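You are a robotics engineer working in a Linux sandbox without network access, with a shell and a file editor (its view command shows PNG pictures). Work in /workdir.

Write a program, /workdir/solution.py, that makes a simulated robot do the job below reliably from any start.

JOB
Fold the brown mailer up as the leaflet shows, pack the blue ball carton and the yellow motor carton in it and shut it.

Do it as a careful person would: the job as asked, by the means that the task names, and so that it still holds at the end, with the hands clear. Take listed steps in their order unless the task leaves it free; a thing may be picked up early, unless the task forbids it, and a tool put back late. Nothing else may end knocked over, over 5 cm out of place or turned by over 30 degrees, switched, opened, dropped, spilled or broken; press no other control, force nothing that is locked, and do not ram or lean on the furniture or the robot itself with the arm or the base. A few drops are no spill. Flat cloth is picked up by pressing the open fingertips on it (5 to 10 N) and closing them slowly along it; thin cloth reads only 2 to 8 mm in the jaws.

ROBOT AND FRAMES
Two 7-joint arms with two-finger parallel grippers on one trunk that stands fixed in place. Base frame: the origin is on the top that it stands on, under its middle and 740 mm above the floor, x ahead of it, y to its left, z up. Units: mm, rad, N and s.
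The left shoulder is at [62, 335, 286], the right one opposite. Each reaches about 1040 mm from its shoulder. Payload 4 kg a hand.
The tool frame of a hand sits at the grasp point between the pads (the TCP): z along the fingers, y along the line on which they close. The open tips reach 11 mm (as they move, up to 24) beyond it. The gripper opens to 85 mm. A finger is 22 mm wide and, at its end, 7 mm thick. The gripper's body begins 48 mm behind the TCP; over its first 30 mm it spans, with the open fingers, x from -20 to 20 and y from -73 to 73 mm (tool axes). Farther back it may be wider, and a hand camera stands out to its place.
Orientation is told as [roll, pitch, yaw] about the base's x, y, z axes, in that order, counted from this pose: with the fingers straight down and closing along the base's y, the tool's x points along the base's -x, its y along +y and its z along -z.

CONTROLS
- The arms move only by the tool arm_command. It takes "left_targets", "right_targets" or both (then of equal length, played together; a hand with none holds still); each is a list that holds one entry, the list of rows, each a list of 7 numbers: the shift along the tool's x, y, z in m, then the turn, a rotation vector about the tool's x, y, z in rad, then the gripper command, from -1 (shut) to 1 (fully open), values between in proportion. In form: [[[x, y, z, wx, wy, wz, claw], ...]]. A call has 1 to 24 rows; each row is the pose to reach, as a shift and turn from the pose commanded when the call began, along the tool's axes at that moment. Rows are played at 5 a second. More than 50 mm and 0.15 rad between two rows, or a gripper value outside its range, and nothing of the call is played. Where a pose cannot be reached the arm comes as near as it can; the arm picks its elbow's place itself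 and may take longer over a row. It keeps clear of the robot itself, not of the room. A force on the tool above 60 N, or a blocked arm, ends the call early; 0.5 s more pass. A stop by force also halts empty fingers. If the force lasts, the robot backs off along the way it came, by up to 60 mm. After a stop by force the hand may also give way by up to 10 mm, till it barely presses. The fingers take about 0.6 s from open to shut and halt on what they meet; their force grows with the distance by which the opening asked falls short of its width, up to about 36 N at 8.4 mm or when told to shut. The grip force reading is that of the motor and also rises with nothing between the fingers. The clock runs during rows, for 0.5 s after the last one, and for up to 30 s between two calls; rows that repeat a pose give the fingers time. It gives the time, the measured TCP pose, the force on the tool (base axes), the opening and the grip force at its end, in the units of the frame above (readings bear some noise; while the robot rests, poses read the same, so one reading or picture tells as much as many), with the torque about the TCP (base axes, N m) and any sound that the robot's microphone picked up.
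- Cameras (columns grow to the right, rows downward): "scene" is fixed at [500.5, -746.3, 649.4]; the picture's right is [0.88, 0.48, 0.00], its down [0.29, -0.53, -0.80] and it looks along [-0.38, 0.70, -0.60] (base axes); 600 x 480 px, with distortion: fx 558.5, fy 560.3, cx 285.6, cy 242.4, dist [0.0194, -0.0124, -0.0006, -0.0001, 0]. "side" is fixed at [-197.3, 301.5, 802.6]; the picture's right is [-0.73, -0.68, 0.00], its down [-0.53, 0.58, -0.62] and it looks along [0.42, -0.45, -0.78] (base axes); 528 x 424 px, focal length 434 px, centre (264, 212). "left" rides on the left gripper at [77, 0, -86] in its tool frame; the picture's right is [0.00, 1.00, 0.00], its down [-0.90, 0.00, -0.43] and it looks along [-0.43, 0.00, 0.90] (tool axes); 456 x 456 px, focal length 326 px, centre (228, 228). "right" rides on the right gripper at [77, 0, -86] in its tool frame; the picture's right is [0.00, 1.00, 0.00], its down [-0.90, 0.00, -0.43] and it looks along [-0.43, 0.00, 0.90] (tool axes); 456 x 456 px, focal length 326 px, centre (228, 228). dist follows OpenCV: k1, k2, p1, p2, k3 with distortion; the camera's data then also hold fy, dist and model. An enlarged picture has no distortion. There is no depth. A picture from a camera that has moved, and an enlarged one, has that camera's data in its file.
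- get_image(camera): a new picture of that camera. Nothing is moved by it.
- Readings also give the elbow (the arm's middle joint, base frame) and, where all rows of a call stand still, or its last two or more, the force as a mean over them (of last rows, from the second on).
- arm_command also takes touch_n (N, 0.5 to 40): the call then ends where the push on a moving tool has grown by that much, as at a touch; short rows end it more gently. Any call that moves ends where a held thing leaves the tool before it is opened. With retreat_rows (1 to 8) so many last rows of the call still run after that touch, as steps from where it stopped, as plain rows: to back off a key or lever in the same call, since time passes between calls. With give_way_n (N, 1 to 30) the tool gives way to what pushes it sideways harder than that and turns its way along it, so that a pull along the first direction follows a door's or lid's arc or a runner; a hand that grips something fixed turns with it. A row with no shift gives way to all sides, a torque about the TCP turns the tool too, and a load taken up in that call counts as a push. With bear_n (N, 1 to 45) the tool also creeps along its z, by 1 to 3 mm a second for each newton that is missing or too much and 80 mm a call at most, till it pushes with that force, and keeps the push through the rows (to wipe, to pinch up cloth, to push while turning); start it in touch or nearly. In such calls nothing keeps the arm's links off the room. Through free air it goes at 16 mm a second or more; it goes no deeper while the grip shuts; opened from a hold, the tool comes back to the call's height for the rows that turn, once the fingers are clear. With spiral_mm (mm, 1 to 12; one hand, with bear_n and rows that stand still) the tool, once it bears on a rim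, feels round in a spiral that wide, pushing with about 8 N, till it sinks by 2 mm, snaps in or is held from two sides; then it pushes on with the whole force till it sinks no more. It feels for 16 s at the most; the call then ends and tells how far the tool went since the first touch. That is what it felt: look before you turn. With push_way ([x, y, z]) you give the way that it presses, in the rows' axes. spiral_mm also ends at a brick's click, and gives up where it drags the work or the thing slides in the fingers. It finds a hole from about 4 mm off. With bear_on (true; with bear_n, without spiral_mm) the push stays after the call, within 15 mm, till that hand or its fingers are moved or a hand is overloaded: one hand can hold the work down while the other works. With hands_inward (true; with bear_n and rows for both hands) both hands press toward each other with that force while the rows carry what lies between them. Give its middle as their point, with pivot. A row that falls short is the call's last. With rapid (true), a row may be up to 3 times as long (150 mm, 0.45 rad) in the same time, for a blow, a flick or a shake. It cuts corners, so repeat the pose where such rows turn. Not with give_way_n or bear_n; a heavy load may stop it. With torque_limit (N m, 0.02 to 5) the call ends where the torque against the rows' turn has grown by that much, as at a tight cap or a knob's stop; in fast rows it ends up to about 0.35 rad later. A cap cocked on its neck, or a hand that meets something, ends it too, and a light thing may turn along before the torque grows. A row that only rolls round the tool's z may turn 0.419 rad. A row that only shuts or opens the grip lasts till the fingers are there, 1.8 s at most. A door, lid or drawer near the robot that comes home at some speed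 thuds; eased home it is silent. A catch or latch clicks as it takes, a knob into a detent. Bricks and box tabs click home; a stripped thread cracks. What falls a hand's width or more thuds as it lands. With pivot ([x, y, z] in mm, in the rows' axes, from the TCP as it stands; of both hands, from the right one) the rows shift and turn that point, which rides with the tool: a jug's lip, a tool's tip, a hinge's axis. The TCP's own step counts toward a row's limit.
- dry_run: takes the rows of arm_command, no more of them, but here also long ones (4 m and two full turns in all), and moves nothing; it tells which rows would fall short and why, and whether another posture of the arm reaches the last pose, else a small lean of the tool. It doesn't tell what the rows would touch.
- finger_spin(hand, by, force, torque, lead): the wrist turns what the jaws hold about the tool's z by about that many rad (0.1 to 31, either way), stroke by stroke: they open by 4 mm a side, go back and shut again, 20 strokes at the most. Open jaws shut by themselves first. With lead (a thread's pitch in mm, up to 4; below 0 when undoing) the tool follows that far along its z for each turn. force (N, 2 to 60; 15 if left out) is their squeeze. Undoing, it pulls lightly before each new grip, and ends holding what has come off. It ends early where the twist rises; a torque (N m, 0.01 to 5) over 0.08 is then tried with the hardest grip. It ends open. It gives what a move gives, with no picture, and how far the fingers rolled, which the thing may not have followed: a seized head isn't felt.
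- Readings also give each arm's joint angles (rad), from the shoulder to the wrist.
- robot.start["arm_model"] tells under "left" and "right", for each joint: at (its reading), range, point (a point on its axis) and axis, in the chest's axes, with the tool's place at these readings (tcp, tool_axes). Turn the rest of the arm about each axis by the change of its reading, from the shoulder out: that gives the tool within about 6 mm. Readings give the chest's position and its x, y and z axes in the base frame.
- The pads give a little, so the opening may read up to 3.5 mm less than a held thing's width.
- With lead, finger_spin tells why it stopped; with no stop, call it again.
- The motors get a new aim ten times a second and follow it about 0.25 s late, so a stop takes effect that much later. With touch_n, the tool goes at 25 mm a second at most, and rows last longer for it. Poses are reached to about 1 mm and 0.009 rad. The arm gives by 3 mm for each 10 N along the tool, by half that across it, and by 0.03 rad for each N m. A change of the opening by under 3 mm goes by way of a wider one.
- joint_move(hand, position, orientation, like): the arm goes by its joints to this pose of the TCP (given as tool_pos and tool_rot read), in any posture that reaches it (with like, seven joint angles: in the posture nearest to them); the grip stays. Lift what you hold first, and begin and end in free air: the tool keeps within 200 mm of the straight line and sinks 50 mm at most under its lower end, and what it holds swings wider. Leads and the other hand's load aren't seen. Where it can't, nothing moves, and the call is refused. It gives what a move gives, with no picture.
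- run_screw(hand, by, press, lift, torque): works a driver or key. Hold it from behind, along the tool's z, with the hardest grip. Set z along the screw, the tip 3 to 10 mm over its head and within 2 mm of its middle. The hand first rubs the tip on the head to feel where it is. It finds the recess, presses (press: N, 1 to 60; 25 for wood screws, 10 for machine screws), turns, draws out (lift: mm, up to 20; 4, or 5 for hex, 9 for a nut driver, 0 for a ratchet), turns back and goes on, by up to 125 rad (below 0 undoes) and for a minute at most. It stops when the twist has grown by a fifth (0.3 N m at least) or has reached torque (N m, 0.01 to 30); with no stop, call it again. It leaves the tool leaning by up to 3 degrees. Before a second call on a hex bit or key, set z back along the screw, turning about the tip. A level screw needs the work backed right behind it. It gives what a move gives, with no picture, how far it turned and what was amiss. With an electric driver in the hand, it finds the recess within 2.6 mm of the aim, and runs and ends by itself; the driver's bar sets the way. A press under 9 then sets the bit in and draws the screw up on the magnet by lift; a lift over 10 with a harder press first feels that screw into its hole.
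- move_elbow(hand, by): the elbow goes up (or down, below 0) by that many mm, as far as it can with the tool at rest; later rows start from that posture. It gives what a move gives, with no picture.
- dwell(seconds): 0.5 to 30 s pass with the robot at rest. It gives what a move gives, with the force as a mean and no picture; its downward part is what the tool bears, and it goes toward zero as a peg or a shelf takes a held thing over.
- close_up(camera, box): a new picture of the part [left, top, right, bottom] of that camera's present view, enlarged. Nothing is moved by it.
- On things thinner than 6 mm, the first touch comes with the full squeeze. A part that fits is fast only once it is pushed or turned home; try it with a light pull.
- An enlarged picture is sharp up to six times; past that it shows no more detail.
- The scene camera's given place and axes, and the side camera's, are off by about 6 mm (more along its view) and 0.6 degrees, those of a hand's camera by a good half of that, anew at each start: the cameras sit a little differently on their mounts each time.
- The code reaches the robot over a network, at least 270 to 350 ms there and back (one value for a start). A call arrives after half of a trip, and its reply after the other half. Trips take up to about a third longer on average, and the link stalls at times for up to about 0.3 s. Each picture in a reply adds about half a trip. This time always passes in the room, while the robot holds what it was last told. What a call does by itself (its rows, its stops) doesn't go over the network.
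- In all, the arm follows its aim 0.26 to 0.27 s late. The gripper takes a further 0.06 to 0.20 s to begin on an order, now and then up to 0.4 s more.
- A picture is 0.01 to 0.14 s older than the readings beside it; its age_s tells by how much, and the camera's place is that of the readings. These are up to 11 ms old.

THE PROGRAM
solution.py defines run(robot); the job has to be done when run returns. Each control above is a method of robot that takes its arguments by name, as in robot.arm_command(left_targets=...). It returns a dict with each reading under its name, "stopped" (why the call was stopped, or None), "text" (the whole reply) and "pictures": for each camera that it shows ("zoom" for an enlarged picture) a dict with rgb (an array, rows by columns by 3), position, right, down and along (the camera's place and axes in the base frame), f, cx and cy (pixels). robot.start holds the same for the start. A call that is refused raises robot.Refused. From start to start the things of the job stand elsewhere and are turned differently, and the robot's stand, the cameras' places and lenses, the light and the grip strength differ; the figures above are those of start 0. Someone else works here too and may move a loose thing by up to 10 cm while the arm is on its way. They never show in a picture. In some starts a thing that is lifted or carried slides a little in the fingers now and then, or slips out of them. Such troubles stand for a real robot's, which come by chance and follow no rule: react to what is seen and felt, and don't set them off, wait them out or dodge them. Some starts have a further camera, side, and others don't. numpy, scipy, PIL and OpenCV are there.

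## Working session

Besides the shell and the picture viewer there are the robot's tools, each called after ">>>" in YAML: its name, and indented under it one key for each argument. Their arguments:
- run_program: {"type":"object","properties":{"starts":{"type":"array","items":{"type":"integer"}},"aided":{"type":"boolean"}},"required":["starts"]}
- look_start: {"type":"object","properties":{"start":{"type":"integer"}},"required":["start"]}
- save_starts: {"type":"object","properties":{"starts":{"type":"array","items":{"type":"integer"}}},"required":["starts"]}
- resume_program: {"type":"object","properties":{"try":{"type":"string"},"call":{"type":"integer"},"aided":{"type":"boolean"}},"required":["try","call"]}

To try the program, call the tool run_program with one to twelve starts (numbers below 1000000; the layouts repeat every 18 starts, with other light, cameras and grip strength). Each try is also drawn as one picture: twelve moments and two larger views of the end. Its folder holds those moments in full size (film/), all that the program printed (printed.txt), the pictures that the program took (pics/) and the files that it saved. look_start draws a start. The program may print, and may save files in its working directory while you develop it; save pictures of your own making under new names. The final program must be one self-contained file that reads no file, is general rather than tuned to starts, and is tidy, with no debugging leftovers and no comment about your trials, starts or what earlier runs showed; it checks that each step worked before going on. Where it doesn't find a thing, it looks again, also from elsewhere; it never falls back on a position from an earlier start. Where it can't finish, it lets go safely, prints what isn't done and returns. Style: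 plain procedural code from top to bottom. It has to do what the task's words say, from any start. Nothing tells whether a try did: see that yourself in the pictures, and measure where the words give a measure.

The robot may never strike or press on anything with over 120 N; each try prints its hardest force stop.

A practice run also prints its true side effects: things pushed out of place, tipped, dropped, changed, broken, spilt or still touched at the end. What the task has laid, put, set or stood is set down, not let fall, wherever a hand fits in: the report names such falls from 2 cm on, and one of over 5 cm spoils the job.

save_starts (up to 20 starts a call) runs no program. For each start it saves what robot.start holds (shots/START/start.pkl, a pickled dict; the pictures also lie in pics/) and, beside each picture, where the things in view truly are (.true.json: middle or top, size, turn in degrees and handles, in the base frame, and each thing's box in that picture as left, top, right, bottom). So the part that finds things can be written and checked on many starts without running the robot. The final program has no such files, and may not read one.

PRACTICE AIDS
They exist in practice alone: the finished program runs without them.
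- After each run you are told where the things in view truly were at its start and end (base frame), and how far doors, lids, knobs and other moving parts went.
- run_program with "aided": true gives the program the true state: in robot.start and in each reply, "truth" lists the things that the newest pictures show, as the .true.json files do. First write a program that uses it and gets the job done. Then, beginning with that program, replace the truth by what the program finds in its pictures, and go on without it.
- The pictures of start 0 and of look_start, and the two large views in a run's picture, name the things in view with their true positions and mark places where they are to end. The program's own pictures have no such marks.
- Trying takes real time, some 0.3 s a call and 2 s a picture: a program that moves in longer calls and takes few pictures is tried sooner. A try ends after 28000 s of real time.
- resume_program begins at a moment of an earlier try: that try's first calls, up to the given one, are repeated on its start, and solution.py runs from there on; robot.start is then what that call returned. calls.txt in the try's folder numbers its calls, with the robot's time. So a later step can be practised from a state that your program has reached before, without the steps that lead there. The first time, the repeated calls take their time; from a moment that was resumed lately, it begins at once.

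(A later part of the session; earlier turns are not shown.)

```bash
cd /workdir; cat src/d1_views.py src/d2_fit.py
```

```text
# ---------------------------------------------------------------- cameras

EYE = vec(77, 0, -86)                   # a hand's camera in the tool frame
EYE_AXES = np.column_stack([V, vec(-0.902, 0, -0.431), vec(-0.431, 0, 0.902)])
MOUNT_LEEWAY = vec(5, 5, 5, 0.5, 0.5, 0.5, 2, 2)
FIXTURES = np.array([(-from_pole(z * Z), 0, z, 26) for z in range(110, 800, 30)] + [(-145, 0, 840, 65), (0, 0, 35, 55)]
                    + [(x, 0, 100, 42) for x in (-80, -40, 0, 45)]
                    + [(60, 330 * s, z, 58) for s in (1, -1) for z in range(20, 340, 40)], float)


def arm_balls(hand):
    """Middles and radii of balls that cover an arm, and of those that cover its fingers."""
    p, R, _ = measured(hand)
    chain = np.column_stack([arm_now(hand), LINK_RADII + 4])
    chain = np.vstack([2 * chain[0] - chain[1], chain])
    fingers = [[*(p + R @ vec(0, s * (width(hand) / 2 + out), back)), radius] for s in (1, -1)
               for back, out, radius in ((10, 4, 14), (-8, 7, 16), (-26, 12, 20), (-48, 8, 26))]
    return np.vstack([np.linspace(chain[i], chain[i + 1], 4)[:3] for i in range(8)] + [chain[8:10]]), np.array(fingers)


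def view_of(name, picture):
    """A picture with its camera's data and the balls that hide things from it.

    Its tint holds the logarithms of red over green and of green over blue, which shade leaves unchanged."""
    balls = [FIXTURES]
    for hand in HANDS:
        arm, fingers = arm_balls(hand)
        balls += [arm[:16] if hand == name else arm, fingers]
    light = np.log(cv2.GaussianBlur(picture['rgb'].astype(np.float32), (0, 0), 0.7) + 4)
    return SimpleNamespace(
        name=name, rgb=picture['rgb'], tint=light[..., :2] - light[..., 1:] - S.casts[name],
        eye=np.array(picture['position'], float),
        R=np.column_stack([picture['right'], picture['down'], picture['along']]),
        focal=vec(picture['f'], picture.get('fy', picture['f'])), centre=vec(picture['cx'], picture['cy']),
        dist=np.array(picture.get('dist', np.zeros(5)), float), balls=np.vstack(balls))


def balance(views):
    """Takes one camera's colour cast out of its pictures, so that their coolest greys have no tint."""
    tints = np.vstack([cv2.blur(view.tint, (7, 7))[view.rgb.min(-1) > 45][::9] for view in views])
    cast = np.median(tints[np.argsort(tints.sum(-1))[len(tints) // 10:len(tints) // 3]], 0)
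    S.casts[views[0].name] += cast
    for view in views:
        view.tint -= cast


def take_view(name):
    return view_of(name, call('get_image', camera=name)['pictures'][name])


def pixels(view, points, mount=None):
    """Where points appear in a picture. A mount holds the errors of a camera's seat and of its arm's readings."""
    shift, turn, offset = np.split(S.mounts[view.name] if mount is None else mount, (3, 6))
    ahead = (points + vec(*offset, 0) - view.eye) @ (view.R @ rot(turn, length(turn))) + shift
    xy = ahead[..., :2] / np.maximum(ahead[..., 2:], 1)
    r2, (k1, k2, p1, p2, k3) = np.minimum(dot(xy, xy), 1.5)[..., None], view.dist
    xy = xy * (1 + r2 * (k1 + r2 * (k2 + r2 * k3)) + 2 * (xy @ vec(p2, p1))[..., None]) + r2 * vec(p2, p1)
    return xy * view.focal + view.centre - 0.5


def framed(view, at):
    return ((at > 1) & (at < vec(*view.rgb.shape[1::-1]) - 2)).all(-1)


def hidden(eye, points, balls):
    """Which points lie behind one of the balls."""
    to_balls = balls[:, :3] - eye
    nearest = unit(points - eye) @ to_balls.T
    along = np.clip(nearest, 0, length(points - eye)[..., None])
    return (dot(to_balls, to_balls) - 2 * along * nearest + along ** 2 < balls[:, 3] ** 2).any(-1)


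def seen(view, points):
    return framed(view, pixels(view, points)) & ~hidden(view.eye, points, view.balls)


def read(image, at):
    """An image's values at these pixels."""
    column, row = np.moveaxis(np.clip(at.round(), 0, vec(*image.shape[1::-1]) - 1).astype(int), -1, 0)
    return image[row, column]


def coloured(tint, kind):
    """Which tints are those of the mailer, of a carton or of the tray."""
    red, green = tint[..., 0], tint[..., 1]
    if kind == 'mailer':
        return (red > 0.08) & (red < 0.38) & (green > 0.15) & (green < 0.55) & (red + green > 0.3)
    if kind == 'blue':
        return (red < 0.15) & (green < -0.14) & (red + green < -0.16)
    if kind == 'yellow':
        return (red > 0) & (green > np.minimum(np.maximum(0.65, 2 * red), 0.1 + 3.3 * red)) & (green > 0.25)
    return (red > 0.5) & (green < 0.4)


def strength(tint, kind):
    """A measure that falls steadily from the colour of a thing to the colours round it."""
    red, green = tint[..., 0], tint[..., 1]
    if kind == 'mailer':
        return np.clip(red + green, -0.1, 0.65)
    return np.clip(-red - green, -0.6, 0.9) if kind == 'blue' else np.clip(green - red / 2, -0.2, 0.9)


def share_seen(hand, pose, points):
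    """The share of these points that a hand's camera would see from a pose."""
    eye = pose[0] + pose[1] @ EYE
    x, y, z = ((points - eye) @ pose[1] @ EYE_AXES).T
    in_picture = (np.abs(x) < 0.66 * z) & (y > -0.66 * z) & (y < 0.3 * z)
    return np.mean(in_picture & ~hidden(eye, points, np.vstack([FIXTURES, *arm_balls(OTHER[hand])])))


def gap_to_other(hand, balls):
    """The least gap between an arm along each of several paths and the other arm, as it stands and as it will rise."""
    other = OTHER[hand]
    risen = ease_of(other, [[above(measured(other))]], swivels=(0,))[2][0, 0]
    return arms_gap(balls, np.array([arm_now(other), risen]))


def go_and_see(points, earlier=()):
    """Takes a free hand to where it sees these points from a new side. Returns its picture in a list."""
    options, target = [], points.mean(0) * vec(1, 1, 0)
    for hand in (hand for hand in HANDS if hand != S.holder):
        poses = []
        for distance, turn, top in product((60, 160, 260), range(0, 360, 20), (1, -1)):
            way = heading(turn)
            R = lean(np.degrees(np.arctan2(distance, 400)) - 14 * top, way, top * way)
            poses.append((target + way * distance + Z * 400 - R @ EYE, R, S.aim[hand][2]))
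        margin, swivel, balls = ease_of(hand, [[pose] for pose in poses])
        for i in np.flatnonzero((margin > 15) & (gap_to_other(hand, balls) > 55)):
            p, R, _ = poses[i]
            novelty = min([length(p + R @ EYE - view.eye) for view in earlier] + [250]) / 250
            way = length(p - S.aim[hand][0]) / 2000 + (3 - np.trace(R.T @ S.aim[hand][1])) / 30
            options.append((share_seen(hand, poses[i], points) * novelty - way, hand, poses[i], swivel[i]))
    for _, hand, pose, swivel in sorted(options, key=lambda option: -option[0])[:3]:
        try:
            rise(hand)
            swing_to(hand, pose, swivel)
            return [take_view(hand)]
        except Failed:
            continue
    return []


def pan(hand):
    """Pictures all round from one spot near the flat blank, taken as the upright hand rolls."""
    middle = spots(weight_centre()[None], S.place)[0]
    points = middle + grid(range(-400, 401, 40), range(-400, 401, 40), [380])
    points = points[(length((points - shoulder(hand))[:, :2]) > 300) & (length(points[:, :2]) > 180)]
    paths = [[(p, lean(0, U, heading(bearing(p - shoulder(hand)) + turn)), 85.0) for turn in range(-150, 151, 60)]
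             for p in points]
    margin, swivel, balls = ease_of(hand, paths, swivels=(0, -20))
    margin = np.minimum(margin, gap_to_other(hand, balls) - 30)
    best = np.argmax(np.minimum(margin, 15) - length((points - middle)[:, :2]) / 100)
    path = min(paths[best], paths[best][::-1], key=lambda path: -np.trace(path[0][1].T @ S.aim[hand][1]))
    rise(hand)
    swing_to(hand, path[0], swivel[best])
    views = []
    for pose in path:
        glide(hand, [pose, pose, pose], turn=0.14)
        views.append(take_view(hand))
    balance(views)
    return views


# ---------------------------------------------------------------- matching shapes to pictures

def make_solid(outline, height):
    """The bounding planes of an upright prism, and points along its edges with the edges' directions."""
    corners = np.array([(u, v, 0.0) for u, v in outline])
    sides = np.roll(corners, -1, 0) - corners
    normals = unit(np.cross(sides, Z))
    normals *= np.sign(dot(normals, corners - corners.mean(0)))[:, None]
    points, ways = [], []
    for corner, side in zip(corners, sides):
        count = int(round(length(side) / 10))
        for k, z in product(range(count), (0, height)):
            points.append(corner + side * (k + 0.5) / count + z * Z)
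            ways.append(unit(side))
    return SimpleNamespace(normals=np.vstack([normals, Z, -Z]), offsets=np.r_[dot(normals, corners), height, 0],
                           points=np.array(points), ways=np.array(ways))


def block_solid(long, wide, high):
    return {'whole': make_solid(rectangle(-long / 2, long / 2, -wide / 2, wide / 2), high)}


SHAPES = {'mailer': {name: make_solid(panel[3], CARD) for name, panel in PANELS.items()},
          **{name: block_solid(*size) for name, size in CARTONS.items()}}


def posed(kind, place, folds):
    """A thing's solids, each with its turn and shift in the base frame."""
    origin, M = frames(place)
    parts = panel_frames(folds) if kind == 'mailer' else {'whole': (np.eye(3), CARD * Z)}
    return [(SHAPES[kind][name], M @ R, origin + M @ t) for name, (R, t) in parts.items()]


def edge_points(solids):
    return np.vstack([solid.points @ R.T + t for solid, R, t in solids])


def covered(eye, points, solids, depth=np.inf):
    """Which rays from the eye through the points meet a solid, within depth times the point's distance."""
    met = np.zeros(len(points), bool)
    for solid, R, t in solids:
        normals = solid.normals @ R.T
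        rate = normals @ (points - eye).T + 1e-9
        crossing = (solid.offsets + normals @ (t - eye))[:, None] / rate
        met |= np.where(rate < 0, crossing, 0).max(0) < np.where(rate > 0, crossing, depth).min(0).clip(None, depth)
    return met


def silhouette(eye, solids):
    """The numbers of the edge points that lie on a thing's outline as seen from the eye, and their outward ways."""
    points = edge_points(solids)
    across = unit(np.cross(points - eye, np.vstack([solid.ways @ R.T for solid, R, _ in solids])))
    numbers, outward = np.tile(np.arange(len(points)), 2), np.vstack([across, -across])
    for offset in (0.2, 3.5, 7, -4):
        keep = covered(eye, points[numbers] + offset * outward, solids) == (offset < 0)
        numbers, outward = numbers[keep], outward[keep]
    return numbers, outward


def outline_in(view, kind, solids):
    """The same for the part of the outline that a picture shows, with the points themselves."""
    numbers, outward = silhouette(view.eye, solids)
    points = edge_points(solids)[numbers]
    keep = seen(view, points + 4 * outward) & seen(view, points - 4 * outward)
    if kind != 'mailer':
        keep &= ~covered(view.eye, points + 2 * outward + Z, posed('mailer', S.place, S.folds), 0.99)
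    return numbers[keep], outward[keep], points[keep]


def agreement(views, kind, place, folds):
    """How many points of a thing's outline the pictures bear out, and how many they show in all."""
    solids, good, count = posed(kind, place, folds), 0, 0
    for view in views:
        _, outward, points = outline_in(view, kind, solids)
        gap = np.maximum(3.5, 2.5 * length(points - view.eye) / view.focal[0])[:, None] * outward
        inside, outside = (coloured(read(view.tint, pixels(view, points + s * gap)), kind) for s in (-1, 1))
        good, count = good + np.sum(inside & ~outside), count + len(points)
    return good, count


def rank(views, kind, places, folds, slack):
    """These places for a thing, sorted by how well its outline, give or take slack, suits the pictures."""
    score, middle = np.zeros(len(places)), places.mean(0)
    origin, M = frames(middle)
    solids = posed(kind, np.zeros(3), folds)
    for view in views:
        numbers, outward = silhouette(M.T @ (view.eye - origin) if any(folds.values()) else 2000 * Z, solids)
        pick = np.linspace(0, len(numbers) - 1, 60).astype(int)
        points, outward = edge_points(solids)[numbers[pick]], outward[pick]
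        mask = np.pad(coloured(view.tint, kind)[1:-1, 1:-1], 1).astype(np.int8)
        for part in np.array_split(np.arange(len(places)), 1 + len(places) // 4000):
            inside, outside = (pixels(view, spots(points + s * slack * outward, places[part])) for s in (-1, 1))
            score[part] += ((read(mask, inside) - read(mask, outside)) * framed(view, outside)).sum(-1)
    return places[np.argsort(-score)]


def find_edges(view, kind, solids, reach):
    """Looks across each point of the outline, reach mm either way, for the step in colour.

    Returns the points' numbers, the pixels of the steps and the vectors that turn a miss in pixels into mm."""
    numbers, outward, points = outline_in(view, kind, solids)
    if not len(numbers):
        return numbers, np.zeros((0, 2)), np.zeros((0, 2))
    at = pixels(view, points)
    across = pixels(view, points + outward) - at
    along = unit(pixels(view, points + np.cross(outward, unit(points - view.eye))) - at)
    across -= along * dot(across, along)[:, None]
    span = np.maximum(reach * length(across), 2.5)
    offsets = np.arange(-int(span.max()) - 4, int(span.max()) + 4.1, 0.5)
    line = (at[:, None] + offsets[:, None] * unit(across)[:, None]).astype(np.float32)
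    tint = cv2.remap(view.tint, line, None, cv2.INTER_LINEAR, borderMode=cv2.BORDER_REPLICATE)
    level = strength(tint, kind)
    step = cv2.filter2D(level, -1, np.float32([[1, 2, 2, 2, 1, 0, -1, -2, -2, -2, -1]]) / 8)
    valid = coloured(np.roll(tint, 5, 1), kind) & ~coloured(np.roll(tint, -5, 1), kind)
    merit = np.where(valid & (np.abs(offsets) <= span[:, None]), step * (1 - 0.3 * np.abs(offsets) / span[:, None]), 0)
    best = merit.argmax(1)
    weights = np.maximum(step, 1e-6) ** 3 * (np.abs(offsets - offsets[best][:, None]) <= 2)
    found = at + (weights @ offsets / weights.sum(1))[:, None] * unit(across)
    keep = merit.max(1) > 0.08
    return numbers[keep], found[keep], (across / dot(across, across)[:, None])[keep]


def fit(views, kind, place, folds, leeway, reaches, cameras=()):
    """Adjusts a thing's place, the folds named in leeway and the mounts of these cameras to the pictures."""
    def unpack(x):
        mounts = dict(zip(cameras, x[3 + len(leeway):].reshape(-1, len(MOUNT_LEEWAY))))
        return x[:3], {**folds, **dict(zip(leeway, x[3:]))}, {**S.mounts, **mounts}

    def misses(x):
        at, angles, mounts = unpack(x)
        points = edge_points(posed(kind, at, angles))
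        return np.concatenate([dot(pixels(view, points[numbers], mounts[view.name]) - found, scale)
                               for view, (numbers, found, scale) in zip(views, edges)])

    x = np.concatenate([place, [folds.get(name, 0.0) for name in leeway]] + [S.mounts[name] for name in cameras])
    prior = np.r_[x[:3 + len(leeway)], np.zeros(len(MOUNT_LEEWAY) * len(cameras))]
    stiffness = np.concatenate([[20, 20, 8], list(leeway.values())] + [MOUNT_LEEWAY] * len(cameras)) ** -2.0
    for reach in reaches:
        solids = posed(kind, *unpack(x)[:2])
        edges = [find_edges(view, kind, solids, reach) for view in views]
        trust = np.concatenate([np.full(len(edge[0]), 0.5 if view.name in HANDS else 0.05)
                                for view, edge in zip(views, edges)])
        miss, change = misses(x), np.zeros(len(x))
        slopes = np.column_stack([misses(x + 0.05 * unit_step) - miss for unit_step in np.eye(len(x))]) / 0.05
        for scale in np.geomspace(reach, max(1.0, reach / 5), 8):
            weights = trust / (1 + ((miss + slopes @ change) / scale) ** 2) ** 2
            normal = slopes.T @ (weights[:, None] * slopes) + np.diag(stiffness)
            change = -np.linalg.solve(normal, slopes.T @ (weights * miss) + stiffness * (x - prior))
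        x = x + change
        place, folds, S.mounts = unpack(x)
    good, count = agreement(views, kind, place, folds)
    doubt = np.sqrt(np.diag(np.linalg.inv(normal)))
    return SimpleNamespace(place=place, folds=folds, good=good, count=count, share=good / (count + 5),
                           doubt=length(doubt[:3] * vec(1, 1, 2)), fold_doubt=dict(zip(leeway, doubt[3:])))


def best_fit(views, kind, ranked, folds, leeway, reaches):
    """Fits a thing from the first few distinct places of a ranking and keeps the best result."""
    results = []
    while len(ranked) and len(results) < 4:
        results.append(fit(views, kind, ranked[0], folds, leeway, reaches))
        ranked = ranked[apart(ranked, ranked[0]) > 45]
    return max(results, key=lambda result: 1.5 * result.good - 0.5 * result.count, default=None)


def cells_of(views, kind, spacing, height):
    """The points of a level grid at which most pictures show the colour of a thing."""
    cells = grid(range(-600, 901, spacing), range(-900, 901, spacing), [height])
    votes = np.zeros(len(cells))
    for view in views:
        at = pixels(view, cells)
        votes += framed(view, at) * coloured(read(view.tint, at), kind)
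    return cells[votes >= max(1, votes.max() / 2)]


def search(views, kind):
    """Looks for the flat blank or a carton anywhere on the bench."""
    spacing, height, turns, slack = (24, 3, range(-180, 180, 8), 18) if kind == 'mailer' else (8, 14, range(0, 180, 15), 7)
    cells = cells_of(views, kind, spacing, height)
    if not len(cells):
        return None
    places = np.vstack([cells * vec(1, 1, 0) + turn * Z for turn in turns])
    return best_fit(views, kind, rank(views, kind, places, {}, slack), {}, {}, (1.5 * slack, slack, 6, 4))
```

```bash
cd /workdir; cat src/d3_look.py src/e_hold.py
```

```text
# ---------------------------------------------------------------- looking

def regions(mask, size):
    """The connected parts of a mask that are at least size cells wide, as masks over its flattened cells."""
    kernel = cv2.getStructuringElement(cv2.MORPH_ELLIPSE, (size, size))
    count, labels = cv2.connectedComponents(cv2.morphologyEx(mask.astype(np.uint8), cv2.MORPH_OPEN, kernel))
    return [labels.ravel() == label for label in range(1, count)]


def straight_side(cells, turns):
    """The one of these bearings towards which a patch of cells has its longest straight side."""
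    out = cells @ heading(turns).T
    return turns[np.argmax((out > np.quantile(out, 0.999, axis=0) - 30).sum(0))]


def easel_block(cells, front):
    """The leaflet's stand, from the cells that it covers or hides. It faces the bench's front, more or less."""
    way = heading(straight_side(cells, front + np.arange(-35, 35.1, 1)))
    foot, along = np.quantile(cells @ way, 0.999) + 8, np.cross(Z, way)
    spread = cells[cells @ way > foot - 45] @ along
    spare = max(EASEL[0] - np.ptp(spread), 10)
    ways, offsets, height = make_block(cells, EASEL[2])
    return (np.vstack([ways, cos(26) * way + sin(26) * Z, -way, along, -along]),
            np.r_[offsets + 12, cos(26) * foot, EASEL[1] + 15 - foot, spread.max() + spare, spare - spread.min()], height)


def map_bench(views):
    """Finds the bench's edges, the walls and what else stands on the bench, by the colour round the blank."""
    shape = (181, 221)
    cells = grid(np.linspace(-800, 1000, shape[0]), np.linspace(-1100, 1100, shape[1]), [0])
    blank = covered(vec(*S.place[:2], 5000), cells, posed('mailer', S.place, {}))
    away = 10 * cv2.distanceTransform((~blank).reshape(shape).astype(np.uint8), cv2.DIST_L2, 5).ravel()
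    shown, bare, wooden, red = np.zeros((4, len(cells)))
    for name in {view.name for view in views}:
        own = [view for view in views if view.name == name]
        visible = np.array([seen(view, cells) & (length(cells - view.eye) < (1100 if name in HANDS else 1700)) for view in own])
        tints = np.array([read(cv2.blur(view.tint, (5, 5)), pixels(view, cells)) for view in own])
        beside = tints[visible & (away > 15) & (away < 80)]
        if len(beside) > 100:
            tints -= np.median(beside[beside.sum(-1) < np.median(beside.sum(-1)) + 0.02], 0)
            shown += visible.sum(0)
            bare += (visible & (np.abs(tints) < vec(0.03, 0.04)).all(-1)).sum(0)
            wooden += (visible & (tints.sum(-1) > 0.4)).sum(0)
            red += (visible & coloured(tints, 'tray')).sum(0)
    bare = (bare > 0.3 * shown) & ~blank
    top = cells[max(regions((bare | (away < 15)).reshape(shape), 5), key=np.sum) & bare]
    front = straight_side(top, S.place[2] - 90 + np.arange(-55, 55.1, 0.5))
    S.edges = [(way, np.quantile(top @ way, 0.999) + 3) for way in heading(front + vec(0, 90, 180, 270))]
    S.walls = []
    for k in (1, 2, 3):
        depth = edge_distance(cells, [S.edges[k]])
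        beyond = (depth < -20) & (depth > -200) & (edge_distance(cells, S.edges[:k] + S.edges[k + 1:]) > 0) & (shown > 0)
        if k == 2 or np.sum(beyond & (wooden > 0.5 * shown)) <= 0.3 * np.sum(beyond):
            S.walls.append(S.edges[k])
    taken = (shown > 0) & ~bare & (away > 15) & (edge_distance(cells, S.edges) > 10)
    S.blocks = {}
    for k, part in enumerate(sorted(regions(taken.reshape(shape), 9), key=np.sum, reverse=True)):
        if np.mean(red[part] > 0.5 * shown[part]) > 0.25:
            S.blocks[k] = make_block(cells[part], 25)
        else:
            S.blocks[k] = make_block(cells[part], EASEL[2]) if k else easel_block(cells[part], front)


def fixed_views():
    return [take_view(name) for name in S.mounts if name not in HANDS]


def survey():
    """Finds the flat blank, measures the cameras' seats against it and maps the bench."""
    views = fixed_views() + [take_view(hand) for hand in HANDS]
    found = search(views, 'mailer')
    if found and found.share > 0.2:
        S.place = found.place
    first = min(HANDS, key=lambda hand: length(S.aim[hand][0][:2] - S.place[:2]))
    home = above(S.aim[first])
    views = pan(first) + fixed_views()
    swing_to(first, home, 0.0)
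    views += pan(OTHER[first]) + fixed_views()
    found = search([view for view in views if view.name in HANDS], 'mailer')
    if found:
        found = fit(views, 'mailer', found.place, {}, {}, (25, 18, 12, 8, 5, 4, 3), tuple(S.mounts))
    if not found or found.share < 0.6:
        raise Failed('the flat blank was not found')
    S.place, S.folds = found.place, dict(FLAT)
    map_bench(views)
    S.cartons = {name: found.place for name in CARTONS for found in [search(views, name)] if found}


def views_of(points):
    """Pictures of the fixed cameras and of the hands' cameras that have some of these points in view."""
    return fixed_views() + [take_view(hand) for hand in HANDS if share_seen(hand, measured(hand), points) > 0.15]


def fold_leeway():
    """How far each fold that can move may have moved since it was last seen."""
    leeway = {name: 6.0 for name in ('front', 'back', 'lid', 'flap')}
    for s in (1, -1):
        leeway['wing', s] = 6.0
        if s not in S.locked:
            leeway.update({('front ear', s): 6.0, ('back ear', s): 6.0, ('outer', s): 3.0, ('inner', s): 3.0})
    return {name: slack if S.folds.get(name, 0) > 10 else 1.5 for name, slack in leeway.items()}


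def positions(name):
    """The ways in which a fold may stand. A side wall's three folds go together."""
    if name[0] != 'outer':
        return [{name: angle} for angle in range(0, 121, 10)]
    return [dict(zip((name, ('top', name[1]), ('inner', name[1])), angles))
            for angles in ((0, 0, 0), (20, 0, 0), (40, 0, 0), (45, 25, 35), (50, 40, 60), (70, 50, 70), (90, 85, 95))]


def match_mailer(views, unsure):
    """Fits the mailer to the pictures: where it was, else round about. The unsure folds may stand at any angle."""
    found = fit(views, 'mailer', S.place, S.folds, fold_leeway(), (10, 6, 4))
    if found.share < 0.6:
        ranked = rank(views, 'mailer', S.place + grid(range(-132, 133, 12), range(-132, 133, 12), range(-42, 43, 6)), S.folds, 9)
        other = best_fit(views, 'mailer', ranked, S.folds, fold_leeway(), (14, 9, 6, 4))
        if other.share > found.share + 0.15:
            found = other

    def merit(change):
        good, count = agreement(views, 'mailer', found.place, {**found.folds, **change})
        return 1.15 * good - count

    for name in unsure:
        change = max(positions(name), key=merit)
        if merit(change) > merit({}) + 8:
            found = fit(views, 'mailer', found.place, {**found.folds, **change}, {**fold_leeway(), name: 10.0}, (8, 5, 4))
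    return found


def look(unsure=(), quick=False):
    """Finds how the mailer lies now. Unless quick, a free hand goes to look too in case of doubt or surprise."""
    views = views_of(spots(mailer_points(S.folds), S.place))
    for tries in range(3):
        found = match_mailer(views, unsure)
        surprise = any(abs(found.folds.get(name, 0) - S.folds.get(name, 0)) > 20 for name in unsure)
        if found.share > 0.5:
            if found.doubt < 1.5 or apart(found.place, S.place) > 3 * found.doubt:
                S.place = found.place
            if quick or tries == 2 or (found.doubt < 1.5 and not surprise):
                S.folds = found.folds
                return
        if quick or tries == 2:
            break
        views = views + go_and_see(spots(mailer_points(S.folds), S.place), [view for view in views if view.name in HANDS])
    if not quick:
        raise Failed('the mailer was not found')


def folded(name):
    return S.folds.get(name, 0) > (50 if name == 'front' else 60)


def confirm(expected, tolerance=25):
    """Checks in pictures that these folds stand about as expected."""
    S.folds.update(expected)
    look(list(expected))
    if any(S.folds[name] < angle - tolerance for name, angle in expected.items()):
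        raise Failed('a fold has sprung back')


def find_carton(name):
    """The place of a carton, seen by a hand's camera from nearby."""
    views = []
    for tries in range(4):
        guess = S.cartons.get(name, S.place)
        points = spots(grid((-40, 0, 40), (-30, 30), [20]), guess)
        if tries == 0:
            views = views_of(points)
        elif tries < 3 or name in S.cartons:
            views += go_and_see(points, [view for view in views if view.name in HANDS])
        found = search(views, name)
        if found and found.share > 0.35:
            S.cartons[name] = found.place
            near = [view for view in views if view.name in HANDS and length(view.eye - points.mean(0)) < 560]
            found = fit(near, name, found.place, {}, {}, (8, 5, 4)) if near else None
            if found and found.share > 0.45 and found.doubt < 5:
                S.cartons[name] = found.place
                return found.place
    raise Failed(f'the {name} carton was not found')


# ---------------------------------------------------------------- holding and placing the mailer

def front_grip(u, tilt, camera):
    """A pinch on the front wall; tilt leans the wrist towards +u, and camera is the side that the camera faces."""
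    return tips(vec(u, -54, 27), lean(tilt, U, camera * U))


GRIPS = {(u * s, tilt * s, camera): front_grip(u * s, tilt * s, camera)
         for u, tilt in ((58, 10), (48, 24), (30, 0)) for s in (1, -1) for camera in (1, -1)}


def grips_opposite(s):
    return {key: [grip] for key, grip in GRIPS.items() if key[0] * s < -40}


def tilted(grip, roll, pitch=0.0):
    """The grip with the mailer's side at +u raised by roll and its lid raised by pitch."""
    T, foot = rot(V, -roll) @ rot(U, pitch), vec(-93 * np.sign(roll), -54, 0)
    return foot + T @ (grip[0] - foot) + Z, T @ grip[1], grip[2]


def approach(hand, pose, swivel, balls):
    """Brings a hand down to a pose in the mailer's frame. A mailer that nobody holds is looked at first."""
    if S.holder is None:
        park(OTHER[hand], balls)
    rise(hand)
    swing_to(hand, above(placed(pose)), swivel)
    if S.holder is None:
        expected = S.place
        look(quick=True)
        if apart(expected, S.place) > 15:
            raise Failed('the mailer has been moved')
    work(hand, [above(pose), pose, pose])


def enter(plan, part):
    """Brings the hand for a part of the plan to the start of its path, and returns that hand and that path."""
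    approach(plan.hand[part], plan.path[part][0], plan.swivel[part], plan.balls[part])
    return plan.hand[part], plan.path[part]


def check_pinch(hand):
    if not 0.8 < width(hand) < 7:
        raise Failed('the card is not between the fingers')


def take_hold(hand, key, swivel, balls):
    """Lowers the open fingers over the front wall, which may lean out, and shuts them on it."""
    if (hand, key) == (S.holder, S.grip):
        return
    let_go()
    grip, out = GRIPS[key], 0 if S.locked else np.clip(60 * cos(S.folds['front']), 10, 36)
    astride = opened(shifted(grip, -out / 2 * V), 34 + out)
    approach(hand, shifted(astride, 50 * Z), swivel, balls)
    if work(hand, [astride], step=6, touch_n=12):
        raise Failed('the fingers came down on the front wall')
    S.holder, S.grip = hand, key
    work(hand, [opened(grip, 32), opened(grip, 18), grip, grip, grip])
    check_pinch(hand)


def hold_front(plan):
    take_hold(plan.hand['hold'], plan.key['hold'], plan.swivel['hold'], plan.balls['hold'])
    return plan.hand['hold'], GRIPS[plan.key['hold']]


def let_go(opening=30.0):
    hand, S.holder, S.grip = S.holder, None, None
    if hand:
        if S.aim[hand][2] < opening and width(hand) > 0.8:
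            set_grip(hand, opening)
        glide(hand, [shifted(S.aim[hand], 50 * Z)], step=20)
        rise(hand)


def pressing(u, v, R, opening=0.0):
    """The pose with the lowest corner of the fingertips a little above a spot of the flat card."""
    down = R.T @ -Z
    corner = vec(11 * np.clip(down[0] * 50, -1, 1), (opening / 2 + 3.3) * np.clip(down[1] * 50, -1, 1), -3)
    return tips(vec(u, v, 13), R, opening, corner + 3 * unit(down * vec(0, 1, 1)))


def touch_card(hand, pose):
    if not work(hand, [shifted(pose, -16 * Z)], step=2, touch_n=2):
        raise Failed('the fingers did not meet the card')
    S.holder = hand


def bear_down(hand, pose, force):
    """A hand that stands at a pressing pose presses the card on the bench and keeps pressing."""
    touch_card(hand, pose)
    for _ in range(3):
        press(hand, force, 3, bear_on=True)
        if S.readings[hand + '_contact_force'][2] > 0.6 * force:
            return
    raise Failed('the holding hand does not press on the card')


def slide(hand, key, places):
    """Slides the mailer through these places by its front wall."""
    balls = ease_at(hand, [GRIPS[key]], places, swivels=(0,))[2][:, 0]
    if (hand, key) == (S.holder, S.grip):
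        park(OTHER[hand], balls)
    take_hold(hand, key, 0.0, balls)
    places = places + np.linspace(1, 0, len(places))[:, None] * wrap(S.place - places[0])
    for part in np.array_split(places[1:], 1 + len(places) // 8):
        raise_elbow(hand)
        glide(hand, [placed(shifted(GRIPS[key], Z), place) for place in part], step=25)
        S.place = part[-1]
        check_pinch(hand)
    work(hand, [GRIPS[key]])
    look()
    if apart(S.place, places[-1]) > 30:
        raise Failed('the mailer did not follow the hand')


def plan_here(ways):
    return choose(ways, S.place[None], np.zeros(1))


def drag(goal):
    """Draws the flat blank some way towards goal with a fingertip, which slips on it for half of its stroke."""
    shift = unplaced((goal * vec(1, 1, 0), DOWN, 0))[0]
    shift *= min(1, 65 / length(shift))
    starts = {(turn, camera): pressing(*-0.4 * shift[:2], lean(30, heading(turn), camera * heading(turn)))
              for turn in range(0, 360, 30) for camera in (1, -1)}
    plan = plan_here([way_of(work={key: [pose, shifted(pose, 1.8 * shift)] for key, pose in starts.items()})])
    if plan.margin < -15:
        raise Failed('no hand reaches the flat blank')
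    hand, path = enter(plan, 'work')
    touch_card(hand, path[0])
    press(hand, 8, 3, shift=frames(S.place)[1] @ (1.8 * shift))
    let_go()
    S.place = S.place + (goal - S.place) * min(1, 65 / apart(goal, S.place))
    look()


def arrange_flat(ways):
    """Picks a way to do a step on the flat blank, which has no handle, and drags it only if it has to."""
    plan = plan_here(ways)
    for _ in range(6):
        if plan.margin >= 10:
            break
        places = S.place + grid(range(-180, 181, 12), range(-180, 181, 12), [0])
        places = places[(footing(places) > 10) | (apart(places, S.place) < 1)]
        other = choose(ways, places, apart(places, S.place) / 5 + 10)
        if other.score <= plan.score:
            break
        drag(other.place)
        plan = plan_here(ways)
    return plan


def arrange_folded(ways):
    """Picks a way to do a step, and first slides the mailer if there is a better place for it."""
    plan, legs = plan_here(ways), []
    grips = {(hand, key): [above(grip), grip] for hand in HANDS for key, grip in GRIPS.items()}
    for spacing in (30, 18):
        if plan.margin >= 20 and plan.score > -10:
            break
        chart = explore(S.place, spacing, footing, grips, (S.holder, S.grip))
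        reached = np.isfinite(chart.cost[0]) & (footing(chart.places) > 8)
        other = choose(ways, chart.places[reached], chart.cost[0, reached]) if reached.any() else plan
        if other.score > plan.score:
            plan, legs = other, legs_to(chart, other.place, (other.hand.get('hold'), other.key.get('hold')))
    for (hand, key), places in legs:
        slide(hand, key, places)
    return plan


def arrange(ways):
    plan = arrange_folded(ways) if folded('front') else arrange_flat(ways)
    if plan.margin < -15:
        raise Failed('the arms cannot reach the mailer as this step needs')
    return plan
```

```bash
cd /workdir; cat src/f_steps.py
```

```text
# ---------------------------------------------------------------- the walls

def lifting(u, deg, overlap):
    """Upright shut fingers with their narrow side against the edge of the front wall as it rises."""
    radius = 60.5 - overlap
    return tips(vec(u, -54 - radius * cos(deg), radius * sin(deg) - 0.5), lean(0, -V, -V), 0.0, CORNER)


def ploughing(u, f, deg, radius, tilt=38.0, turn=0.0):
    """Leaning shut fingers under the front wall (f = -1) or the back wall (f = 1) as it is folded by deg."""
    way = f * cos(turn) * V + sin(turn) * U
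    return tips(swung(vec(u, 54 * f, CARD / 2), f * V, deg, radius), lean(tilt, way, way), 0.0, CORNER)


def front_path(u, tilt, turn):
    rising = [lifting(u, *at) for at in ((0, 8), (5, 8), (12, 8), (22, 8), (30, 7), (45, 6), (60, 5), (70, 4))]
    return ([shifted(lifting(u, 0, -9.5), 9 * Z), lifting(u, 0, -4.5)] + rising + [lifting(u, 70, -12), lifting(u, 15, -25)]
            + [ploughing(u, -1, deg, radius, tilt, turn) for deg, radius in [(12, 80)] + [(d, 50) for d in range(18, 147, 8)]])


def raise_front():
    """Lifts the front wall by its edge, then folds it well past upright so that it stays up."""
    holds = {(turn, camera): [pressing(0, 30 + abs(turn) / 4, lean(25, heading(90 + turn), camera * heading(90 + turn)), 80)]
             for turn in (0, 25, -25, 50, -50) for camera in (1, -1)}
    paths = {(u, turn): front_path(u, 35, turn) for u, turn in ((30, 0), (-30, 0), (30, 30), (-30, -30))}
    plan = arrange([way_of(0, [(0, -40, 0)], swept({'front': 30}, {'front': 90}, {'front': 145}), hold=holds, work=paths)])
    holder, path = enter(plan, 'hold')
    bear_down(holder, path[0], 35)
    hand, path = enter(plan, 'work')
    work(hand, path[1:10], step=2.5)
    work(hand, path[10:14], step=10)
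    work(hand, path[14:], step=8)
    wait(4)
    work(hand, path[:20:-1] + [shifted(path[20], -30 * V)], step=12)
    rise(hand)
    let_go()
    confirm({'front': 85})


def back_path(s, turn):
    R = ploughing(0, 1, 0, 0, turn=turn)[1]
    spiral = ((20, 15, 198), (20, 30, 195), (20, 45, 192), (0, 60, 188), (0, 80, 175), (-20, 95, 150), (-20, 98, 120),
              (-20, 98, 80), (-20, 100, 50), (-20, 115, 50), (-20, 130, 52), (-20, 138, 54), (-20, 142, 54))
    return ([tips(vec(35 * s, v, z), R, 0.0, CORNER) for v, z in ((305, 30), (254, 16))]
            + [ploughing(u * s, 1, deg, radius, turn=turn) for u, deg, radius in spiral])


def raise_back():
    """Tips the blank so that a finger gets under the lid, then folds the back wall well past upright."""
    ways = []
    for s in (1, -1):
        moving = np.vstack([swept({'back': 15}, {'back': 60}, {'back': 150}), grid((100 * s, 160 * s, 222 * s), (-55, 55), [50])])
        ways.append(way_of(
            s, [(-150 * s, -10, 0), (0, 54, 0)], moving, work={turn: back_path(s, turn * s) for turn in (0, 25)},
            hold={key: [grip, tilted(grip, 25 * s, 14)] for key, grip in GRIPS.items() if abs(key[0]) < 50},
            hold_side={(turn, camera): [pressing(-150 * s, -10, lean(38, way, rot(Z, camera) @ way))]
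                       for turn in (0, 30) for way in [-s * cos(turn) * U - sin(turn) * V] for camera in (0, 90, -90)}))
    plan = arrange(ways)
    holder, grip = hold_front(plan)
    work(holder, [tilted(grip, 0, 14), tilted(grip, 25 * plan.side, 14)], step=10)
    check_pinch(holder)
    hand, path = enter(plan, 'work')
    work(hand, path[1:2], step=15)
    work(holder, [tilted(grip, 0, 14), tilted(grip, 0, 5)], step=10, turn=0.08)
    let_go()
    S.folds['back'] = 5
    S.holder = hand
    approach(holder, plan.path['hold_side'][0], plan.swivel['hold_side'], None)
    bear_down(holder, plan.path['hold_side'][0], 25)
    work(hand, path[2:], step=12)
    for force, rows in ((15, 10), (25, 10), (33, 10), (33, 17)):
        press(hand, force, rows)
    work(hand, path[:9:-1] + [shifted(path[10], 90 * V)], step=12)
    rise(hand)
    let_go()
    confirm({'back': 84})


def sweeping(s, f, crease, radius, gain, deg):
    """Leaning shut fingers on the outer face of an ear or wing with an upright crease, as it is folded by deg."""
    turn = -5 + min(deg, 150) * gain
    way = s * cos(turn) * U - f * sin(turn) * V
    R, face = lean(38, way, way), s * sin(deg) * U + f * cos(deg) * V
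    point = crease + radius * (s * cos(deg) * U - f * sin(deg) * V) + face * (CARD / 2 + 6.3 * abs(face @ R[:, 1]))
    return tips(point, R, 0.0, CORNER)


def sweep_path(s, f, crease, radius, gain, most):
    arc = [sweeping(s, f, crease, radius, gain, deg) for deg in np.linspace(0, most, 13)]
    behind = shifted(arc[0], 32 * f * V)
    return [shifted(behind, 60 * s * U), behind] + arc


def sweep(hand, path, s, seconds):
    """Folds an ear or wing far past square, so that it springs back to square, and leaves it."""
    work(hand, path[:2], step=25)
    work(hand, path[2:], step=9)
    wait(seconds)
    work(hand, [path[12], path[10], path[8], shifted(path[8], 70 * s * U)], step=20)


def ear_paths(s):
    return (sweep_path(s, 1, vec(90.2 * s, 54, 28), 33, 0.28, 165),
            sweep_path(s, -1, vec(90.2 * s, -54, 28), 33, 0.16, 150))


def fold_ears():
    """Folds in the two ears of one side."""
    sides = [s for s in (1, -1) if not (folded(('back ear', s)) and folded(('front ear', s)))]
    if not sides:
        return
    plan = arrange([way_of(s, work={0: sum(ear_paths(s), [])}, hold=grips_opposite(s)) for s in sides])
    hold_front(plan)
    hand, _ = enter(plan, 'work')
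    for path in ear_paths(plan.side):
        sweep(hand, path, plan.side, 2)
    rise(hand)
    confirm({('back ear', plan.side): 86, ('front ear', plan.side): 82})


def nudge_path(u, turn):
    arc = [ploughing(u, 1, deg, 50, turn=turn) for deg in (70, 95, 80)]
    away = shifted(arc[0], 90 * V)
    return [away, shifted(arc[0], 10 * V)] + arc[1:] + [away]


def side_pose(s, point, opening, tilt, finger):
    """A hand at a side wall; point is the outer face of its inner finger (-1) or the pad of its outer finger (1)."""
    R = lean(tilt, s * U, -V)
    outward = np.sign(R[:, 1] @ (s * U))
    return tips(point, R, opening, outward * finger * (opening / 2 + 6.3 * (finger < 0)) * V)


def side_paths(s):
    """The paths that get under a side wall, raise it, and roll its inner part over the ears."""
    crease = vec(93 * s, -8, CARD / 2)
    under = [side_pose(s, vec(238 * s, -8, 25), 0, 25, -1), side_pose(s, vec(203 * s, -8, 12), 0, 38, -1)]
    rising = [side_pose(s, swung(crease, s * U, deg, radius), opening, 38, -1) for deg, radius, opening in
              ((25, 106, 0), (50, 104, 0), (70, 100, 0), (70, 100, 28), (70, 100, 55), (85, 98, 55))]
    rolling = [side_pose(s, vec(u * s, -8, z), opening, tilt, 1) for u, z, opening, tilt in
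               ((115, 52, 55, 38), (97, 42, 55, 38), (96, 36, 48, 20), (95, 32, 38, 0), (95, 20, 36, 0),
                (95, 13, 30, 0), (95, 12, 20, 0))]
    return under, rising, rolling


def lock_side(hand, s):
    """Squeezes the rolled wall, drags its tabs down to their slots and presses them home. Returns whether they clicked."""
    grip, clicks = side_pose(s, vec(94.5 * s, -8, 12), 9, 0, 1), S.clicks
    work(hand, [opened(grip, 20), opened(grip, 12), opened(grip, 6), opened(grip, 0), opened(grip, 0)], step=3)
    work(hand, [opened(grip, 7)] * 3 + [opened(shifted(grip, -7 * Z), 7)], step=2)
    work(hand, [opened(grip, 7), opened(grip, 40)], step=4)
    over = tips(vec(88 * s, -8, 82), grip[1])
    work(hand, [opened(over, 40), over, over], step=20)
    for v in (0, 24, -20):
        top = shifted(over, v * V - 20 * Z)
        work(hand, [shifted(top, 9 * Z)], step=15)
        work(hand, [top], step=3)
        press(hand, 20, 8)
        work(hand, [shifted(top, 15 * Z)], step=10)
        if S.clicks >= clicks + 2:
            break
    return S.clicks > clicks


def roll_side():
    """Raises one side wall and rolls it over the ears until its tabs click into their slots."""
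    ways = []
    for s in (s for s in (1, -1) if s not in S.locked):
        holds = {key: path + [tilted(path[0], 12 * s)] for key, path in grips_opposite(s).items()}
        ways.append(way_of(s, [(85 * s, 0, 0), (-93 * s, -20, 0)], grid((160 * s, 222 * s), (-55, 0, 55), [30]),
                           work={0: sum(side_paths(s), [])}, hold=holds))
        if not S.locked:
            ways[-1].parts['nudge'] = {turn: nudge_path(30 * s, turn * s) for turn in (0, 30, 55)}
    if not ways:
        return
    plan = arrange(ways)
    s = plan.side
    holder, grip = hold_front(plan)
    if 'nudge' in plan.path:
        hand, path = enter(plan, 'nudge')
        work(hand, path[1:2], step=25)
        work(hand, path[2:3], step=6)
        work(hand, path[3:4], step=2)
        work(hand, path[4:], step=20)
    under, rising, rolling = side_paths(s)
    hand, _ = enter(plan, 'work')
    work(holder, [tilted(grip, 12 * s)], step=10, turn=0.08)
    check_pinch(holder)
    work(hand, under[1:], step=15)
    work(holder, [grip], step=10, turn=0.08)
    work(hand, rising, step=11)
    S.folds.update({('outer', s): 50, ('top', s): 40, ('inner', s): 60})
    work(hand, rolling[:4], step=6, turn=0.07)
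    work(hand, rolling[4:], step=3)
    if not lock_side(hand, s):
        raise Failed('the tabs of a side wall did not click home')
    rise(hand)
    S.folds.update({('top', s): 85, ('inner', s): 95})
    confirm({('outer', s): 90})
    S.locked.append(s)


# ---------------------------------------------------------------- the lid

LID_HINGE = vec(0, 57.5, 62)
FLAP_HINGE = vec(0, 62, 166.3)


def wing_path(s):
    return sweep_path(s, 1, vec(82.5 * s, 61, 122), 36, 0.35, 172)


def lid_grip(u, height, tilt, camera):
    return tips(vec(u, FLAP_HINGE[1], height), lean(tilt, U, camera * U))


def over_lid(grip):
    """The open hand above the upright lid, which leans back a little."""
    return opened(shifted(grip, (250 - grip[0][2]) * Z + 10 * V), 64)


def pinch_lid(plan, part):
    hand, (_, grip, *_) = enter(plan, part)
    if work(hand, [opened(shifted(grip, 10 * V), 64)], step=8, touch_n=12):
        raise Failed('the fingers came down on the flap')
    work(hand, [opened(shifted(grip, 10 * V), 30), opened(grip, 15), grip, grip, grip], step=4)
    check_pinch(hand)
    return hand


def fold_wing():
    """One hand holds the lid by its top while the other folds a wing."""
    ways = []
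    for s in (s for s in (1, -1) if not folded(('wing', s))):
        grips = {(tilt, camera): lid_grip(0, 152, -s * tilt, camera) for tilt in (0, 12) for camera in (1, -1)}
        ways.append(way_of(s, work={0: wing_path(s)}, hold_lid={key: [over_lid(grip), grip] for key, grip in grips.items()}))
    if not ways:
        return
    plan = arrange(ways)
    let_go()
    S.holder = pinch_lid(plan, 'hold_lid')
    hand, path = enter(plan, 'work')
    sweep(hand, path, plan.side, 5)
    rise(hand)
    let_go(50)
    confirm({('wing', plan.side): 95})


def bending(camera, deg):
    """The pinch on the flap with the flap bent forward by deg."""
    (p, R, _), T = lid_grip(0, 175, 0, camera), rot(U, deg)
    return FLAP_HINGE + T @ (p - FLAP_HINGE), T @ R, 0.0


def bend_flap(plan):
    """Creases the flap so that it stays bent forward by about 40 degrees."""
    hand, path = pinch_lid(plan, 'bend'), plan.path['bend']
    work(hand, path[2:], step=10, turn=0.09)
    S.folds['flap'] = 40
    wait(5)
    work(hand, [path[7], path[6], path[5], opened(path[5], 30)], step=10, turn=0.09)
    work(hand, [opened(shifted(path[5], -70 * path[5][1][:, 2]), 30)], step=15)


def on_lid(deg, along):
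    """A point of the lid once it has come down by deg from upright, and the way that its outer face looks."""
    return LID_HINGE + along * (cos(deg) * Z - sin(deg) * V), cos(deg) * V + sin(deg) * Z


def touching(point, face, finger, opening, tilt, camera):
    """An open hand whose front (-1) or rear (1) fingertip touches the card at point."""
    R = lean(tilt, -V, camera * U)
    return tips(point + (CARD / 2 + 3.15) * face, R, opening, vec(0, finger * np.sign(R[1, 1]) * (opening / 2 + 3.15), -3.15))


def tuck_path(camera):
    """The front finger leads the flap's edge in behind the front wall; then the rear finger takes the lid down."""
    path = []
    for lid, flap, along, opening, tilt in (
            (-6, 15, 45, 30, 15), (-2, 42, 45, 30, 15), (14, 46, 44, 35, 15), (30, 50, 42, 45, 15), (42, 60, 39, 45, 22),
            (47, 75, 37, 45, 30), (48, 95, 35, 45, 32), (49, 114, 34, 45, 32), (57, 114, 34, 45, 31), (64, 114, 34, 45, 30)):
        point, face = on_lid(lid + flap, along)
        path.append(touching(point - LID_HINGE + on_lid(lid, 104.3)[0], face, -1, opening, tilt, camera))
    return path + [touching(*on_lid(lid, along), 1, opening, tilt, camera) for lid, along, opening, tilt in
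                   ((68, 63, 45, 20), (71, 62, 70, 10), (80, 62, 72, 8), (90, 62, 72, 8), (94, 62, 72, 8))]


def shut_lid():
    """With one finger behind the mailer, the other hand bends the flap, tucks it in and presses the lid down."""
    backs = {turn: ploughing(0, 1, 84, 34, 45, turn) for turn in (0, 30, -30)}
    plan = arrange([way_of(
        on_bench=grid((-93, 93), (-54, 54), [0]),
        bend={camera: [over_lid(bending(camera, 0))] + [bending(camera, deg) for deg in range(0, 71, 10)] for camera in (1, -1)},
        tuck={camera: tuck_path(camera) for camera in (1, -1)},
        hold_back={turn: [shifted(pose, 45 * V), pose] for turn, pose in backs.items()})])
    let_go()
    holder, path = enter(plan, 'hold_back')
    S.holder = holder
    work(holder, [shifted(path[1], 8 * V)], step=15)
    work(holder, path[1:], step=3)
    if S.folds['flap'] < 25:
        bend_flap(plan)
    hand, path = enter(plan, 'tuck')
    for pose in path[1:]:
        work(hand, [pose], step=6, turn=0.07)
    wait(5)
    work(hand, [shifted(path[-1], 60 * Z)], step=8)
    rise(hand)
    work(holder, plan.path['hold_back'][:1], step=15)
    let_go()
    S.folds['flap'] = 90
    confirm({'lid': 91}, 10)
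```

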